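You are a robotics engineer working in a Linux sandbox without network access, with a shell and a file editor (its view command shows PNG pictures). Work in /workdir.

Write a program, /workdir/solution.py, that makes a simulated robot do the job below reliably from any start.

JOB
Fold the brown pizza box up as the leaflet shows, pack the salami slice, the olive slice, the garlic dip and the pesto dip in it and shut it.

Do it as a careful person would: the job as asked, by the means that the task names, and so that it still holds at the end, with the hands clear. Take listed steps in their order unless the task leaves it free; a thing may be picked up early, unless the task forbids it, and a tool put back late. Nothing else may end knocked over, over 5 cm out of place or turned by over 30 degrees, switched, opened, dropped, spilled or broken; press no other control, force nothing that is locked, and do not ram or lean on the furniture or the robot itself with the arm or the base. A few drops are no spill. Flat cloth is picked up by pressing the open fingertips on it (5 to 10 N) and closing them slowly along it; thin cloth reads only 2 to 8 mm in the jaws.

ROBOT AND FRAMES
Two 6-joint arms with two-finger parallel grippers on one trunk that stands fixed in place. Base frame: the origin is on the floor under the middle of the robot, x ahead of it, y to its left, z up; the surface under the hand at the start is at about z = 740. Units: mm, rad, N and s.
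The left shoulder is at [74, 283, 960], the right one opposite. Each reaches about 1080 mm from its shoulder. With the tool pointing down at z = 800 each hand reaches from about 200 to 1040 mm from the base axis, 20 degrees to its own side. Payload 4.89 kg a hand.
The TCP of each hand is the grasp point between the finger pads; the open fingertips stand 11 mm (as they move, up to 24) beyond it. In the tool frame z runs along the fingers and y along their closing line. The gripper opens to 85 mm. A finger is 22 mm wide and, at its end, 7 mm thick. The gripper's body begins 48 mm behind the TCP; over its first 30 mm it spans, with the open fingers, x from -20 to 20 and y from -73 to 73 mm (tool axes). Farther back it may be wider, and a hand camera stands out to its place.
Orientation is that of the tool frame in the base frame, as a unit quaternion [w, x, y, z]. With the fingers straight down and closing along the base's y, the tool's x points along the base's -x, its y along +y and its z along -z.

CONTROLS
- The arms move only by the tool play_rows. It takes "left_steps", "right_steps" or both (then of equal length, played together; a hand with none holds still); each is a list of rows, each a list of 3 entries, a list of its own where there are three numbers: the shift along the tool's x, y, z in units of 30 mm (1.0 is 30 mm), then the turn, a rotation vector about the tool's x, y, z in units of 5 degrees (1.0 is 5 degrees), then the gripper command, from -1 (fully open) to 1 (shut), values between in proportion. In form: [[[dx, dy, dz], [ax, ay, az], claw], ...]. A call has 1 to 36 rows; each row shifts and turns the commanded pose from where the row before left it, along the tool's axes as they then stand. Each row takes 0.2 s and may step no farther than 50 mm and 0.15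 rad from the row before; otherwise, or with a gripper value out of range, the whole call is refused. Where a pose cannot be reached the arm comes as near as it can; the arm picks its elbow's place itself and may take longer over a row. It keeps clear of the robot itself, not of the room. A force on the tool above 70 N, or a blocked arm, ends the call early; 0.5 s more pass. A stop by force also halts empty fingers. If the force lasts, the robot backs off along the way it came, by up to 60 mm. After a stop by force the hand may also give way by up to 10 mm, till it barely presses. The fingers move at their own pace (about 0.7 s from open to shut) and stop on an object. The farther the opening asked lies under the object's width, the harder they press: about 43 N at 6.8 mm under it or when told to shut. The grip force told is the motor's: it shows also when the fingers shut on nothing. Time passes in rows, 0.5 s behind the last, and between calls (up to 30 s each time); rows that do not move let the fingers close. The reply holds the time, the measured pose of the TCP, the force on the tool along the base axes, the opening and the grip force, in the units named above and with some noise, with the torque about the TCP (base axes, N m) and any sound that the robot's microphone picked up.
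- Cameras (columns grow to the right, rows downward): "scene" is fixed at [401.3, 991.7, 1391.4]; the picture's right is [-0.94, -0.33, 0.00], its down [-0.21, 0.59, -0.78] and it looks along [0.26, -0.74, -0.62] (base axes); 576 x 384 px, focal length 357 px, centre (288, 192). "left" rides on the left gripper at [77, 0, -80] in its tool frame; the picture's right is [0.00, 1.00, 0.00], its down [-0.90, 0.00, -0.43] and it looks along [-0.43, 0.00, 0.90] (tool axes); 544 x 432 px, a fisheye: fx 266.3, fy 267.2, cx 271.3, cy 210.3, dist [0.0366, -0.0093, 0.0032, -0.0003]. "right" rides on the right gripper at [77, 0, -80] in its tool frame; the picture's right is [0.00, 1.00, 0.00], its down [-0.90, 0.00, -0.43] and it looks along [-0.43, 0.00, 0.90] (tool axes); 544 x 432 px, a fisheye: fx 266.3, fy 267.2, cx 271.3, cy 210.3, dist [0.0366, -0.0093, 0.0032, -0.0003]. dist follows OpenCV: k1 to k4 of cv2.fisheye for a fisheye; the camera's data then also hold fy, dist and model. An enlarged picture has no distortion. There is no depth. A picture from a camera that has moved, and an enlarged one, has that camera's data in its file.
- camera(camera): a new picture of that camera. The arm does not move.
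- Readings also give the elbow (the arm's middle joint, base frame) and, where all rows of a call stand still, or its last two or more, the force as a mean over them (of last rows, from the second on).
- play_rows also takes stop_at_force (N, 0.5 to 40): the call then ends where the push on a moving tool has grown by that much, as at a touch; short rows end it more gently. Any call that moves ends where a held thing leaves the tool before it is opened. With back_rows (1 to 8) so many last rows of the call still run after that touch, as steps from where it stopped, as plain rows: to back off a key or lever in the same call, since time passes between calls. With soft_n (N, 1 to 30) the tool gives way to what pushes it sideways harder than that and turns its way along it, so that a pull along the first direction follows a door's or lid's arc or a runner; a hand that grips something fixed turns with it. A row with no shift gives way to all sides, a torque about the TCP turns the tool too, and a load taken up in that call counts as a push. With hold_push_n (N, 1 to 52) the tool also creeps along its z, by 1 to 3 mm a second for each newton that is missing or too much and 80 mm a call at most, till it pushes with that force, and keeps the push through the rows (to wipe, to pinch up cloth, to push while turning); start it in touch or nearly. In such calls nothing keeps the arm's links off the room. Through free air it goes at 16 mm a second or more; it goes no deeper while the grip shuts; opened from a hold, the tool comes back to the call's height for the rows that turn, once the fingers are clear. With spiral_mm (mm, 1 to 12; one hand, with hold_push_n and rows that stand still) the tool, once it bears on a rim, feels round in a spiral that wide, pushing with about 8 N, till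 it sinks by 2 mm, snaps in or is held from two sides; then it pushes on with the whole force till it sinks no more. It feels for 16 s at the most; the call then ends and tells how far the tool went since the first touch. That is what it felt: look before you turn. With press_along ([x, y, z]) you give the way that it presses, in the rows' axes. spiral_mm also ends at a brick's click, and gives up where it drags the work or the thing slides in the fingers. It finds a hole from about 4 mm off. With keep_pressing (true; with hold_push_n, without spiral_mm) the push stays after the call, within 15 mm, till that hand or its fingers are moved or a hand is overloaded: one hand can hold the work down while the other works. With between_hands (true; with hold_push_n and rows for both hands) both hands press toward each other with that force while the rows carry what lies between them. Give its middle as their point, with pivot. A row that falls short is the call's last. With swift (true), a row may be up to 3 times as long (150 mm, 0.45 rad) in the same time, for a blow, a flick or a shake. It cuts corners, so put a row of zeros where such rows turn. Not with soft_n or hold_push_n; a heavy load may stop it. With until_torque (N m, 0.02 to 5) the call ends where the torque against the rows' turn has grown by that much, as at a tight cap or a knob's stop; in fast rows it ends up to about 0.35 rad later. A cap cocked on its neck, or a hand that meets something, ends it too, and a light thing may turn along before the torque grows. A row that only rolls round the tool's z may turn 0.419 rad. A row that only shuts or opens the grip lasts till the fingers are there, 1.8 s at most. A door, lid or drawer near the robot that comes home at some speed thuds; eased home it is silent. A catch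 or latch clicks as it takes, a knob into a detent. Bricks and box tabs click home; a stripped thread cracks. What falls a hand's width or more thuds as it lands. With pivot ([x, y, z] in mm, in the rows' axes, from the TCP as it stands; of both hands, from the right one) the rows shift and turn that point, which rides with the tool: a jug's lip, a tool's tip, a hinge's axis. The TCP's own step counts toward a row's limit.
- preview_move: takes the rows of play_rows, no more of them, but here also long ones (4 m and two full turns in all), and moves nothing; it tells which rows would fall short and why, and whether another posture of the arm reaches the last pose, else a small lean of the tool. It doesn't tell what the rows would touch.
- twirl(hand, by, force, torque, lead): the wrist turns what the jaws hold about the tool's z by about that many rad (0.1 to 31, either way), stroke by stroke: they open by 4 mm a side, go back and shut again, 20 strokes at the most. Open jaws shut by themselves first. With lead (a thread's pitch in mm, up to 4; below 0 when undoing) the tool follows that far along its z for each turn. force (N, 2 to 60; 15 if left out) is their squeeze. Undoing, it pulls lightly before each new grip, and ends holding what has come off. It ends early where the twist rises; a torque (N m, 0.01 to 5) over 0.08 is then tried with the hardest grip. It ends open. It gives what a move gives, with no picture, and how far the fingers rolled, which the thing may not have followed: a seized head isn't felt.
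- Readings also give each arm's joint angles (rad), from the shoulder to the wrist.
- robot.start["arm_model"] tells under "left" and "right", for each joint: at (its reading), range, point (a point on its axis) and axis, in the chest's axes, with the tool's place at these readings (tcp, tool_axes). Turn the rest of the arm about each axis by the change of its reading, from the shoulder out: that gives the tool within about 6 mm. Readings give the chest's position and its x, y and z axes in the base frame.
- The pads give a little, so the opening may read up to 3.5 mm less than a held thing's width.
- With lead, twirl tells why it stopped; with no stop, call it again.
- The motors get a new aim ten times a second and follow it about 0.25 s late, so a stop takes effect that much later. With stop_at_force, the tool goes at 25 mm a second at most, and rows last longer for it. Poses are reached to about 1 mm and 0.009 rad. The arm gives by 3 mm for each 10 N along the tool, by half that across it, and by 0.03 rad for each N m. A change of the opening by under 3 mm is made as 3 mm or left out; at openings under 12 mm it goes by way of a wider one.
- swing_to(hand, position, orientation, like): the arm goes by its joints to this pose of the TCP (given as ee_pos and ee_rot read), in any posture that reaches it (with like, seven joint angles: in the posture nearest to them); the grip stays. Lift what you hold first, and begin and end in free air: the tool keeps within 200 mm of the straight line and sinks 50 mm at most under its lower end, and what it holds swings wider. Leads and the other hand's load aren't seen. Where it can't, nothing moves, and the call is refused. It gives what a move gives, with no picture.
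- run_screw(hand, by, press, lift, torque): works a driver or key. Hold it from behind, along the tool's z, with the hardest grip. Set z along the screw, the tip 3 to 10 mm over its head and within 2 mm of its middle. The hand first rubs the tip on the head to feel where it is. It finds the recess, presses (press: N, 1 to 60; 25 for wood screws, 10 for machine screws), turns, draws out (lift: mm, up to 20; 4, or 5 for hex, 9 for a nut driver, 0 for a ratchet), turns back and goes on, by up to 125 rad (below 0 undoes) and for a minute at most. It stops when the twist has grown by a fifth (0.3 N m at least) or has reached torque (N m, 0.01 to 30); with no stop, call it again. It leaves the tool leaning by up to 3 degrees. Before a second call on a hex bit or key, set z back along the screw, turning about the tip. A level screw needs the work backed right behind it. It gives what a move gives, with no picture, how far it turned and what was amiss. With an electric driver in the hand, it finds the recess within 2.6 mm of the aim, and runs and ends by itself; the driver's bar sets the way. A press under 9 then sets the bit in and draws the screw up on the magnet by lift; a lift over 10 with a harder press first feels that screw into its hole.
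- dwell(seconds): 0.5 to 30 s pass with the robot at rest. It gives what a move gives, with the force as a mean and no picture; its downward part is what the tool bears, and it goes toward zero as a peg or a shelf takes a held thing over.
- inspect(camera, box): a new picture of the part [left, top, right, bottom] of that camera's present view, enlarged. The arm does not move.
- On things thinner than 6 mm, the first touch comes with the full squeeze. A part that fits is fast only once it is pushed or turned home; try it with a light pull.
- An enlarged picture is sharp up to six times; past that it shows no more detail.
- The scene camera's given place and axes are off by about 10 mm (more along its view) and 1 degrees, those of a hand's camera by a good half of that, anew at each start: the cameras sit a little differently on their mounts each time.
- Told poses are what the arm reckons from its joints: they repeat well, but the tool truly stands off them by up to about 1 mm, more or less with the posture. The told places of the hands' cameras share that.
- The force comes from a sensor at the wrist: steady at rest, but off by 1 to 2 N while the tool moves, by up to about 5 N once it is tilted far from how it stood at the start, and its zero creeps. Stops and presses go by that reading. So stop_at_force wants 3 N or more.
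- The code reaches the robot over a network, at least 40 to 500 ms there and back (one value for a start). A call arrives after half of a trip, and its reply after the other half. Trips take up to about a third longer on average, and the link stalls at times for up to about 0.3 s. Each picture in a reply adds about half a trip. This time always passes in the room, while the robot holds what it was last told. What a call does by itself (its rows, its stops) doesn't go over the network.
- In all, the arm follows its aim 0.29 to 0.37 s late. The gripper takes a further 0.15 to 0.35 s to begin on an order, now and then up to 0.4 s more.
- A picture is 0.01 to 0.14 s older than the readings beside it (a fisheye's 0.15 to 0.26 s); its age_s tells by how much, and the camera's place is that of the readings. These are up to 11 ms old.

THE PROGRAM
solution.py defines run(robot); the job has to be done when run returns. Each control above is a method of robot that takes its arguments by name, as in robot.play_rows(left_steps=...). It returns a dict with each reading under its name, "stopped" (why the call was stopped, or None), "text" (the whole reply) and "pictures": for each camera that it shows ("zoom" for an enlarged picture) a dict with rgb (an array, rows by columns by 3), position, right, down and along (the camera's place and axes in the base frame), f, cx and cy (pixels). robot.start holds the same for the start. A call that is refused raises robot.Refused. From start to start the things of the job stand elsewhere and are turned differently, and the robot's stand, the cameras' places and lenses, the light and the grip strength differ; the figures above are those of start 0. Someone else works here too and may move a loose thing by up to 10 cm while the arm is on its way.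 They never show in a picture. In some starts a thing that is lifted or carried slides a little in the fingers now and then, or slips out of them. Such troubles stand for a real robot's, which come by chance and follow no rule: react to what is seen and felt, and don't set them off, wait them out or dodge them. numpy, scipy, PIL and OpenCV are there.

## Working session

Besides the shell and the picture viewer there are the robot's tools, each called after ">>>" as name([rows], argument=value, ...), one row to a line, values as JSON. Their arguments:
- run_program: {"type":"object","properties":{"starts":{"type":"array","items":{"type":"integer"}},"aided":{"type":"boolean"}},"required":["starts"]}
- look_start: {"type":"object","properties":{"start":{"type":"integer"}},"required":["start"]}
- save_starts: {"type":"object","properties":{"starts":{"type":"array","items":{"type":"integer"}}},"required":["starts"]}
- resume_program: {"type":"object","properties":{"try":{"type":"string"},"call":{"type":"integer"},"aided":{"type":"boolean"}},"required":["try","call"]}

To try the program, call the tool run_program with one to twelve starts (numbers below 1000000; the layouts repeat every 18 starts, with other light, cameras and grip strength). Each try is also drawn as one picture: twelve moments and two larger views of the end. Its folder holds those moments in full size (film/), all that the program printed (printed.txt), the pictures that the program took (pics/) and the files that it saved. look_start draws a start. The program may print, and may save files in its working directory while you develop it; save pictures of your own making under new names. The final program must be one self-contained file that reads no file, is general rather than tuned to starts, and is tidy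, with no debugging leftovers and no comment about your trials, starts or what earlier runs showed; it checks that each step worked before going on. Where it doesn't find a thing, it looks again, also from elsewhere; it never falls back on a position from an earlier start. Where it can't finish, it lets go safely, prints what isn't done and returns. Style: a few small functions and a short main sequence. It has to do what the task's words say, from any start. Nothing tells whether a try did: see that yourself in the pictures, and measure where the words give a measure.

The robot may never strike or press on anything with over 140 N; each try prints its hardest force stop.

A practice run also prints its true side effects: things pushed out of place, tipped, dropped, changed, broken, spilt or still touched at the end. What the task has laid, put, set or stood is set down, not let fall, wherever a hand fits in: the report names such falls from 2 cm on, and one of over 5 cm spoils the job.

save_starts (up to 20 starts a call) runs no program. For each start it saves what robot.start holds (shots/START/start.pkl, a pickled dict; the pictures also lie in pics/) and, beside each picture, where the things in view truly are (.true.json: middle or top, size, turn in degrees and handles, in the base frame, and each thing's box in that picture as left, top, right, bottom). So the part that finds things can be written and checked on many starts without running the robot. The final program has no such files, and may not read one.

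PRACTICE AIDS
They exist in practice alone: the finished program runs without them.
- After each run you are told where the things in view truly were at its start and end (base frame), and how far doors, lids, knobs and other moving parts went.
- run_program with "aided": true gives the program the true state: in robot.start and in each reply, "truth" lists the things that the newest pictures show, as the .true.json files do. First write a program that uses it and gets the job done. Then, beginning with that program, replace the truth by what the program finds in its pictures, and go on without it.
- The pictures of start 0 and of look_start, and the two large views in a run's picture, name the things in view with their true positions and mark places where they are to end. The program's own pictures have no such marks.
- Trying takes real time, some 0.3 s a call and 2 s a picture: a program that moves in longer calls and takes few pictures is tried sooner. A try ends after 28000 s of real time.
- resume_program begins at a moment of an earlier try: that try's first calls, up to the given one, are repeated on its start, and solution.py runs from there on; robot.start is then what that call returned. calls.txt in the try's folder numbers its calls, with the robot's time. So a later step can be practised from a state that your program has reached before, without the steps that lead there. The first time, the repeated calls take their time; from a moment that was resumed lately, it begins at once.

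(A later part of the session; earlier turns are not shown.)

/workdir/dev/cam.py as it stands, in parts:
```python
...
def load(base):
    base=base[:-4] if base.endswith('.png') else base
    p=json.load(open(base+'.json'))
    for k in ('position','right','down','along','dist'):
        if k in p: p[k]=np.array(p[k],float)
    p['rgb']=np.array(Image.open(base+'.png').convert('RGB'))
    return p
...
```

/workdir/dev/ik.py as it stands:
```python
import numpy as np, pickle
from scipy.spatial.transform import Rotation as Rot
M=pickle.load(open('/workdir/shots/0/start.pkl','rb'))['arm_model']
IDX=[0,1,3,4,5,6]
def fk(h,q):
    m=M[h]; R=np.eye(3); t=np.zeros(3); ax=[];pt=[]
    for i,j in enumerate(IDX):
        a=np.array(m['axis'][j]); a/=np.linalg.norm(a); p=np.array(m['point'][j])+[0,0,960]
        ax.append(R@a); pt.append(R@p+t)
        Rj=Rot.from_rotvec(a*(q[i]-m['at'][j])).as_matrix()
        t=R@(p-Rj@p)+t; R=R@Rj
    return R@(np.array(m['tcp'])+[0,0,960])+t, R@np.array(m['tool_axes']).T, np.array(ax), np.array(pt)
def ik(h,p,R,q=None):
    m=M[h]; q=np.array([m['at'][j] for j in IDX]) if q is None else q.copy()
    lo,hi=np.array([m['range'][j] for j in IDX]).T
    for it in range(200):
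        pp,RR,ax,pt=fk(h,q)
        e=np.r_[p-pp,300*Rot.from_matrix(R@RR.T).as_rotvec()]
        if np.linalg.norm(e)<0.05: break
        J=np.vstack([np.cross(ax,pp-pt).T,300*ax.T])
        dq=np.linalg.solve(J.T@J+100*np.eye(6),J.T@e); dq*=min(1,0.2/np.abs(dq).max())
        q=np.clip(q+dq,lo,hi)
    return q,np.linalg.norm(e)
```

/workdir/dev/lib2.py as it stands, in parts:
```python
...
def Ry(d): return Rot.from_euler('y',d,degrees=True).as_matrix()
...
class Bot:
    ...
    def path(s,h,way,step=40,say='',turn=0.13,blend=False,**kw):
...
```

View /workdir/dev/sheet_scene0.png

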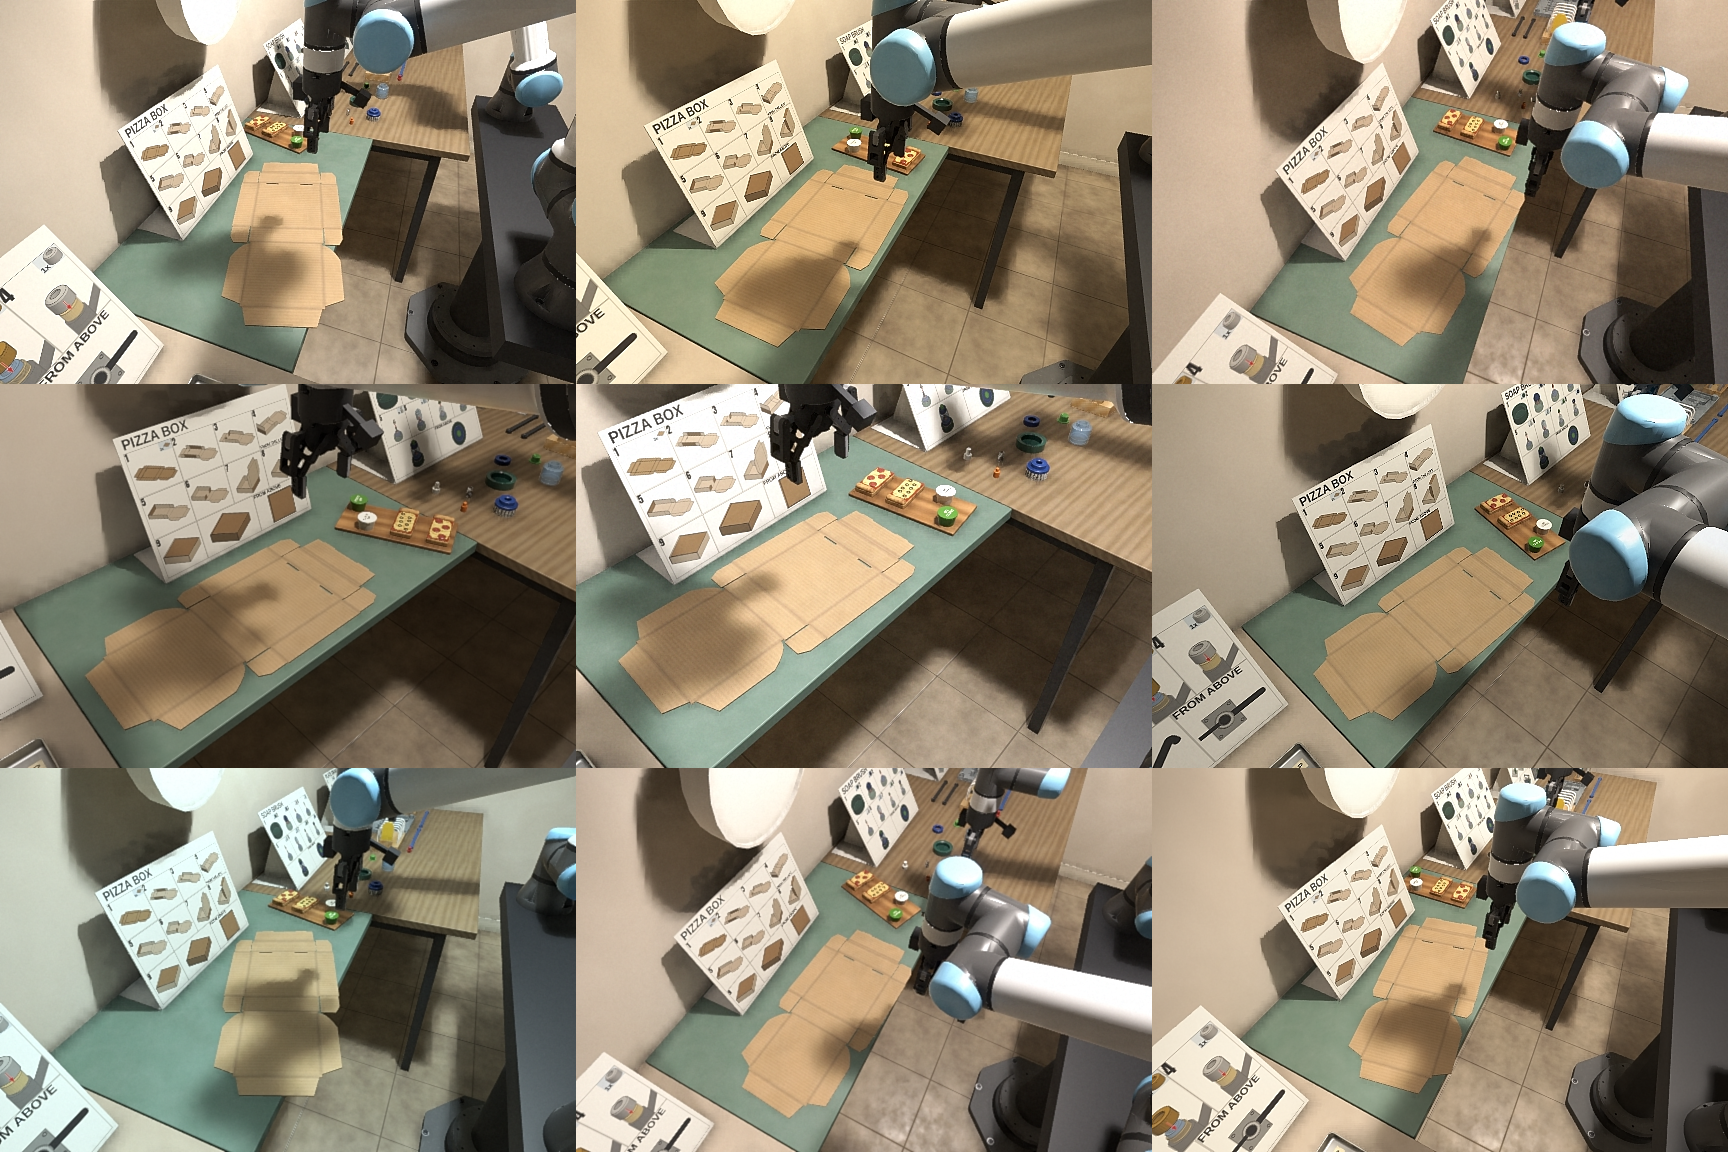

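View /workdir/dev/sheet_left0.png

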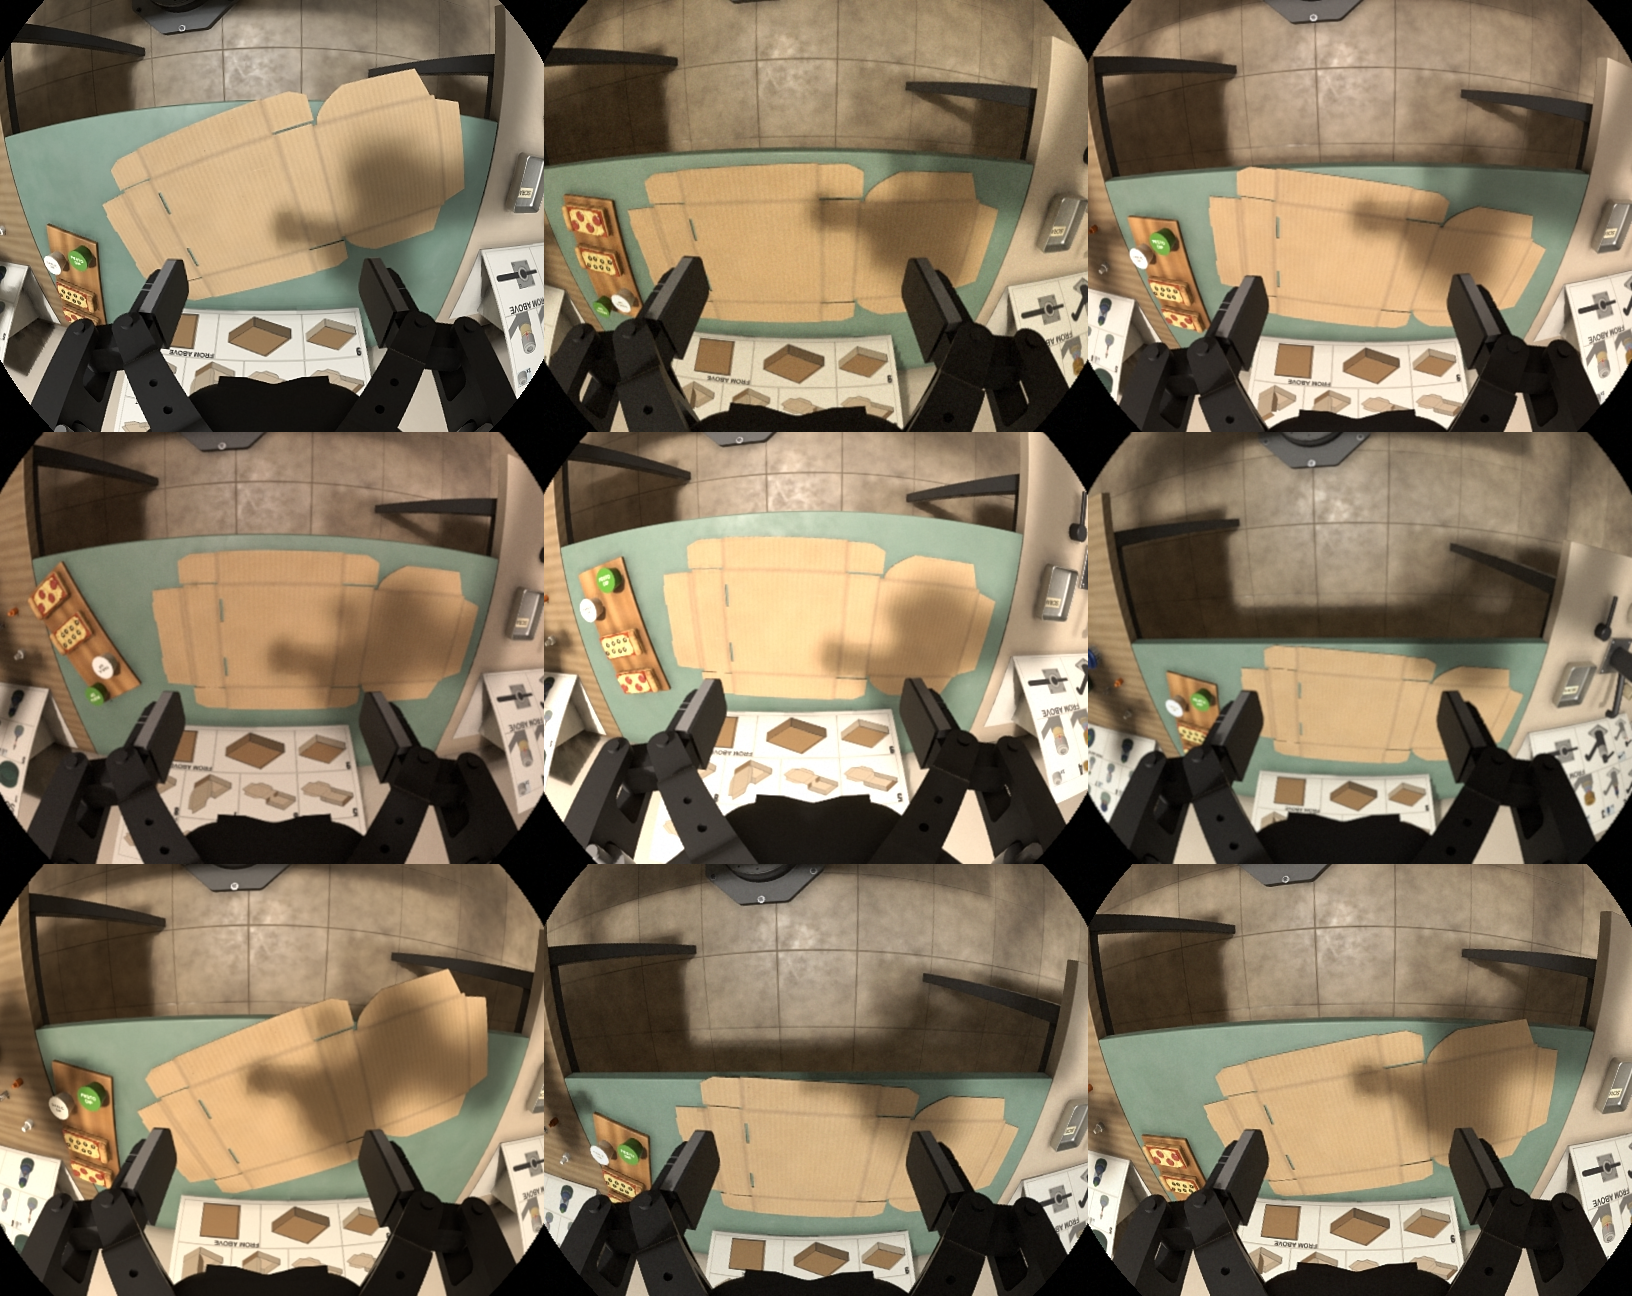

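```bash
cd /workdir; python3 - <<'E'
import json,pickle
T=json.load(open('shots/0/pics/000_scene.true.json'))['things']
for t in T[:30]:
    if any(k in t['name'] for k in ('slice','dip')) and 'goal' not in t['name'] or t['name'] in ('brown pizza box','brown pizza box lid') or 'board' in t['name']: print(json.dumps(t)[:500])
print([t['name'] for t in T])
for s in range(18):
    N={}
    for c in ('scene','left','right'):
        for t in json.load(open(f'shots/{s}/pics/000_{c}.true.json'))['things']: N[t['name']]=t
    b=N['brown pizza box']
    print(s,b['centre'],b['yaw'],[(k[:3],[round(v) for v in N[k]['centre'][:2]],round(N[k]['yaw'])) for k in ('salami slice','olive slice','garlic dip','pesto dip') if k in N],[k for k in N if 'board' in k])
d=pickle.load(open('shots/0/start.pkl','rb')); print(d.keys()); print(d['pictures']['left'].keys())
E
cat runs/024_start12/printed.txt | cut -c1-150 | head -70
```

```text
{"name": "brown pizza box", "centre": [662.0, 275.0, 741.0], "size": [183.0, 193.0, 3.0], "yaw": 18.0, "tilt": 0, "foot_top_z": [740.0, 743.0], "box": [251, 182, 323, 229]}
{"name": "salami slice", "centre": [921.0, -108.0, 760.0], "size": [100.0, 50.0, 21.0], "yaw": 73.0, "tilt": 0, "foot_top_z": [750.0, 771.0], "box": [245, 115, 271, 131]}
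{"name": "olive slice", "centre": [843.0, -83.0, 760.0], "size": [100.0, 50.0, 21.0], "yaw": 73.0, "tilt": 0, "foot_top_z": [750.0, 771.0], "box": [261, 121, 289, 138]}
{"name": "garlic dip", "centre": [753.0, -92.0, 763.0], "size": [44.0, 44.0, 27.0], "yaw": 73.0, "tilt": 0, "foot_top_z": [750.0, 777.0], "box": [293, 125, 304, 137]}
{"name": "pesto dip", "centre": [736.0, -13.0, 763.0], "size": [44.0, 44.0, 27.0], "yaw": 73.0, "tilt": 0, "foot_top_z": [750.0, 777.0], "box": [290, 136, 304, 149]}
{"name": "brown pizza box lid", "centre": [590.0, 502.0, 741.0], "moves": "turns", "axis": [0.95, 0.3, 0.0], "pivot": [618.0, 414.0, 741.0], "now": 0.0, "shut_open": [90.0, 0.0], "box": [239, 242, 325, 310]}
['brown pizza box', 'salami slice', 'brown pizza box inside', 'olive slice', 'garlic dip', 'pesto dip', 'pump piston', 'pump spring', 'soap valve', 'brown pizza box left back ear', 'brown pizza box back wall', 'brown pizza box left side', 'leaflet', 'brown pizza box left lid wing', 'bristle head', 'brown pizza box lid']
0 [662.0, 275.0, 741.0] 18.0 [('sal', [921, -108], 73), ('oli', [843, -83], 73), ('gar', [753, -92], 73), ('pes', [736, -13], 73)] []
1 [809.0, 128.0, 741.0] 2.0 [('sal', [739, -165], -96), ('oli', [821, -174], -96), ('gar', [907, -148], -96), ('pes', [939, -222], -96)] []
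2 [755.0, 115.0, 741.0] -9.0 [('sal', [907, -225], 86), ('oli', [826, -219], 86), ('gar', [740, -247], 86), ('pes', [705, -175], 86)] []
3 [716.0, 199.0, 741.0] 0.0 [('sal', [623, -218], -64), ('oli', [696, -182], -64), ('gar', [755, -113], -64), ('pes', [822, -158], -64)] ['serving board']
4 [730.0, 234.0, 741.0] -3.0 [('sal', [834, -69], 98), ('oli', [753, -81], 98), ('gar', [676, -128], 98), ('pes', [627, -64], 98)] ['serving board']
5 [804.0, 150.0, 741.0] -6.0 [('sal', [952, -218], 77), ('oli', [873, -199], 77), ('gar', [784, -215], 77), ('pes', [760, -138], 77)] ['serving board']
6 [700.0, 134.0, 741.0] 22.0 [('sal', [847, -232], 76), ('oli', [767, -212], 76), ('gar', [678, -225], 76), ('pes', [656, -148], 76)] []
7 [743.0, 178.0, 741.0] -4.0 [('sal', [906, -225], 70), ('oli', [829, -197], 70), ('gar', [739, -202], 70), ('pes', [725, -123], 70)] ['serving board']
8 [774.0, 219.0, 741.0] 11.0 [('sal', [838, -121], -89), ('oli', [920, -119], -89), ('gar', [1002, -83], -89), ('pes', [1044, -152], -89)] []
9 [826.0, 96.0, 741.0] -9.0 [('sal', [723, -188], -87), ('oli', [805, -184], -87), ('gar', [886, -145], -87), ('pes', [929, -213], -87)] []
10 [634.0, 182.0, 741.0] 9.0 [('sal', [797, -111], 109), ('oli', [719, -137], 109), ('gar', [652, -197], 109), ('pes', [592, -144], 109)] []
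11 [745.0, 134.0, 741.0] 14.0 [('sal', [934, -213], 78), ('oli', [854, -195], 78), ('gar', [766, -212], 78), ('pes', [741, -135], 78)] []
12 [814.0, 304.0, 741.0] 33.0 [('sal', [791, -80], -78), ('oli', [871, -64], -78), ('gar', [946, -13], -78), ('pes', [999, -74], -78)] []
13 [695.0, 210.0, 741.0] 14.0 [('sal', [739, -192], -62), ('oli', [812, -153], -62), ('gar', [868, -83], -62), ('pes', [936, -126], -62)] []
14 [681.0, 118.0, 741.0] 3.0 [('sal', [756, -167], 175), ('oli', [749, -249], 175), ('gar', [776, -335], 175), ('pes', [703, -368], 175)] []
15 [813.0, 68.0, 741.0] 19.0 [('sal', [1025, -189], 114), ('oli', [950, -223], 114), ('gar', [889, -289], 114), ('pes', [823, -242], 114)] []
16 [747.0, 289.0, 741.0] 4.0 [('sal', [700, -42], -100), ('oli', [781, -56], -100), ('gar', [869, -36], -100), ('pes', [896, -112], -100)] ['serving board']
17 [636.0, 145.0, 741.0] -10.0 [('sal', [616, -226], -75), ('oli', [696, -205], -75), ('gar', [767, -150], -75), ('pes', [824, -207], -75)] ['serving board']
dict_keys(['stopped', 'text', 'time', 'left_ee_pos', 'left_ee_rot', 'left_contact_force', 'left_torque', 'left_opening', 'left_grasp_force', 'left_joint angles', 'left_elbow', 'right_ee_pos', 'right_ee_rot', 'right_contact_force', 'right_torque', 'right_opening', 'right_grasp_force', 'right_joint angles', 'right_elbow', 'chest position', 'chest axes', 'pictures', 'arm_model'])
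dict_keys(['position', 'right', 'down', 'along', 'f', 'cx', 'cy', 'fy', 'dist', 'model', 'age_s', 'rgb'])
1   T 
   at [814.3 304.3 740. ] 32.92
4 touch l (-29.9 199.8 26.4) d (0.0 0.0 0.0) F (-0.4 -0.4 1.6) op 0.0 | (0.3 0.1 0.3) TOUCH
7 touch r (-70.3 -131.2 29.4) d (0.0 0.0 0.0) F (1.8 -0.4 1.7) op 0.0 | (0.1 -1.1 0.8) TOUCH
8 drag l (-8.0 153.6 26.3) d (-0.2 1.4 3.9) F (-0.7 3.5 10.0) op 0.0 | (4.1 -1.1 6.0) 
9 up l (-8.5 152.1 142.3) d (-0.7 -0.1 -0.1) F (0.1 -0.6 -0.3) op 0.0 | (1.5 -0.4 0.5) 
10   T 
   at [767.3 236.9 740. ] 4.86
13 touch l (-30.1 200.6 26.4) d (0.0 0.0 0.0) F (1.0 -0.4 0.9) op 0.0 | (1.9 0.2 0.9) TOUCH
16 touch r (-70.1 -132.2 29.2) d (0.0 0.0 0.0) F (2.0 0.0 1.9) op 0.0 | (0.2 -0.4 0.8) TOUCH
17 drag l (-26.3 195.4 26.2) d (-0.3 0.7 3.8) F (-1.3 1.3 8.6) op 0.0 | (5.3 0.3 7.5) 
18 up l (-26.4 195.2 142.6) d (-0.3 0.5 0.2) F (0.1 -0.2 -0.6) op 0.0 | (1.5 -0.1 0.6) 
19   T 
   at [757.6 228.8 740. ] 0.66
23 touch r (-0.8 -45.1 29.0) d (0.0 0.0 0.0) F (1.0 -0.2 1.1) op 30.0 | (0.1 -0.4 -0.3) TOUCH
25   T 
   at [757.6 229.  740. ] 0.77
CHECK 25
28 touch l (-102.7 15.4 13.0) d (0.2 0.4 1.1) F (0.2 -0.7 -0.3) op 85.2 | (-9.8 -4.5 46.2) 
29 up l (-18.4 14.4 42.5) d (-2.1 -0.6 6.8) F (-14.6 -0.5 14.8) op 85.2 | (8.1 2.3 42.3) 
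30 dwell l (-17.9 14.4 42.2) d (-1.6 -0.6 6.5) F (-13.5 -1.1 13.9) op 85.2 | (8.6 2.5 42.7) 
31 off l (-63.7 15.4 113.1) d (0.2 0.4 0.6) F (0.3 -0.1 -0.6) op 85.2 | (-2.6 -1.5 44.1) 
32   T LBE=-1 LFE=-1 LS=82
   at [761.4 229.4 740. ] 0.45
35 touch l (102.9 16.0 13.6) d (0.1 1.0 1.7) F (0.5 -0.1 0.5) op 85.2 | (-3.2 -1.8 44.4) 
36 up l (20.3 15.5 43.4) d (4.0 0.5 7.7) F (9.9 -0.9 9.6) op 85.2 | (-9.2 -4.2 44.9) 
37 dwell l (19.9 15.7 43.0) d (3.6 0.7 7.3) F (8.6 -0.4 9.4) op 85.2 | (-8.9 -3.4 44.2) 
38 off l (63.7 16.0 113.6) d (-0.2 1.0 1.1) F (0.3 -0.7 -1.2) op 85.2 | (-4.0 -1.6 44.2) 
39   T LBE=-1 LFE=-1 LS=81 RBE=-1 RFE=-1 RS=81
   at [760.8 229.8 740. ] 0.76
CHECK 39
41 release r (-3.7 -46.2 40.9) d (0.0 0.0 0.0) F (0.8 0.5 0.1) op 29.2 | (0.1 0.1 -0.3) stopped in row 1 (right hand): the held thing left the tool; t
46 touch l (-0.0 59.2 26.0) d (0.0 0.0 0.0) F (1.3 -1.1 0.5) op 49.9 | (1.1 0.3 0.4) TOUCH
48   T LBE=-1 LFE=-1 LS=81 RBE=-1 RFE=-1 RS=81
   at [760.8 229.4 740. ] 0.64
51 ear30 r (-84.8 -136.8 34.9) d (-0.7 0.2 0.5) F (-1.1 0.0 1.2) op 0.0 | (-7.1 -2.8 44.7) 
52   T LBE=-1 LFE=27 LS=90 RBE=-1 RS=81
53 ear r (-55.7 -69.6 35.2) d (-0.4 -0.5 0.8) F (0.9 -1.3 2.0) op 0.0 | (-7.4 -3.0 44.5) 
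54   T LBE=-1 LFE=144 LS=89 RBE=-1 RFE=-1 RS=81
55 dwell r (-55.4 -69.5 35.3) d (-0.1 -0.4 0.9) F (1.2 -0.6 1.9) op 0.0 | (-5.0 -2.3 44.3) 
59 ear30 r (83.2 -150.7 30.1) d (-0.4 -0.0 0.1) F (2.0 0.2 -0.3) op 0.0 | (-5.0 -2.2 44.5) 
60   T LBE=-1 LS=82 RBE=-1 RFE=31 RS=80
61 ear r (54.8 -82.6 30.8) d (-1.0 -0.0 0.8) F (0.7 -0.3 0.5) op 0.0 | (-4.6 -2.4 44.6) 
62   T LBE=-1 LFE=86 LS=82 RBE=-1 RFE=136 RS=78
63 dwell r (54.8 -82.6 30.8) d (-1.0 -0.0 0.8) F (0.7 -0.0 0.4) op 0.0 | (-4.7 -2.2 44.4) 
65   T LBE=-1 LFE=86 LS=82 RBE=-1 RFE=80 RS=78
   at [762.4 230.  740. ] 0.77
CHECK 65
68 touch r (-0.7 -164.1 13.8) d (0.0 0.0 0.0) F (0.4 0.6 1.0) op 85.2 | (-4.7 -2.2 44.1) TOUCH
69 160 r (-0.0 -71.2 32.6) d (-0.0 -0.6 0.9) F (1.2 -2.5 2.7) op 85.2 | (-4.4 -0.7 44.5) 
70 dwell r (-0.0 -71.1 32.5) d (-0.0 -0.5 0.8) F (1.2 -1.9 2.3) op 85.2 | (-4.1 -0.3 44.6) 
71 off r (-0.0 -123.4 54.0) d (-0.0 -0.1 0.3) F (0.6 0.3 -0.1) op 85.2 | (-4.7 -0.3 44.9) 
72   T IW=88 LBE=-1 LFE=86 LS=82 RBE=-1 RFE=80 RS=78 WT=4
CHECK 72
```

```bash
cd /workdir; python3 - <<'E'
import sys; sys.path.insert(0,'dev')
import numpy as np
from ik import *
from scipy.spatial.transform import Rotation as Rot
Rz=lambda d:Rot.from_euler('z',d,degrees=True).as_matrix(); Ry=lambda d:Rot.from_euler('y',d,degrees=True).as_matrix()
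DOWN=np.diag([-1.,1,-1])
m=M['right']
for j in IDX: print(np.round(m['point'][j]),np.round(m['axis'][j],2),m['at'][j],m['range'][j])
print(m['tcp'])
# max reach along direction for az, lean
for rad in (10,25,45):
  for az in (-30,20,60,90,115):
    o=[]
    for lean in (0,15,25,35):
        R=Rz(az)@Ry(-lean)@DOWN; q=None
        for d in range(800,1150,4):
            p=np.array([60+d*np.cos(np.radians(rad)),-420+d*np.sin(np.radians(rad)),770])
            q,e=ik('right',p,R,q)
            if e>0.5 or q[2]<0.25: break
        w=p[:2]-255*R[:2,2]
        o.append((d,round(np.linalg.norm(w-[60,-420]))))
    print(rad,az,o)
E
```

```text
[  60. -420.    0.] [0. 0. 1.] 0.05288 [-2.96706, 2.96706]
[  53. -282.    0.] [-0.05  1.    0.  ] 0.47089 [-1.65806, 1.95477]
[ 252. -403.  379.] [-0.05  1.    0.  ] 1.38823 [0.03491, 2.86234]
[ 628. -383.  267.] [ 0.05 -1.    0.  ] 1.85912 [-1.15192, 4.76475]
[ 621. -256.  267.] [-1.   -0.05  0.  ] 1.5708 [-2.96706, 2.96706]
[ 721. -251.  167.] [ 0.  0. -1.] 0.05288 [-3.05433, 3.05433]
[720.6, -250.9, 25.2]
10 -30 [(920, 920), (968, 918), (992, 912), (1012, 905)]
10 20 [(920, 920), (980, 915), (1016, 910), (1040, 896)]
10 60 [(920, 920), (960, 919), (984, 918), (1000, 913)]
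10 90 [(920, 920), (932, 923), (932, 919), (936, 922)]
10 115 [(920, 920), (900, 919), (888, 922), (868, 917)]
25 -30 [(920, 920), (956, 920), (972, 914), (988, 912)]
25 20 [(920, 920), (980, 914), (1016, 909), (1040, 894)]
25 60 [(920, 920), (972, 919), (1000, 914), (1024, 908)]
25 90 [(920, 920), (948, 922), (960, 920), (972, 920)]
25 115 [(920, 920), (920, 922), (916, 922), (908, 920)]
45 -30 [(920, 920), (936, 921), (944, 922), (948, 921)]
45 20 [(920, 920), (976, 917), (1004, 907), (1028, 898)]
45 60 [(920, 920), (980, 916), (1012, 908), (1040, 900)]
45 90 [(920, 920), (964, 919), (988, 915), (1008, 910)]
45 115 [(920, 920), (940, 920), (952, 921), (960, 920)]
```

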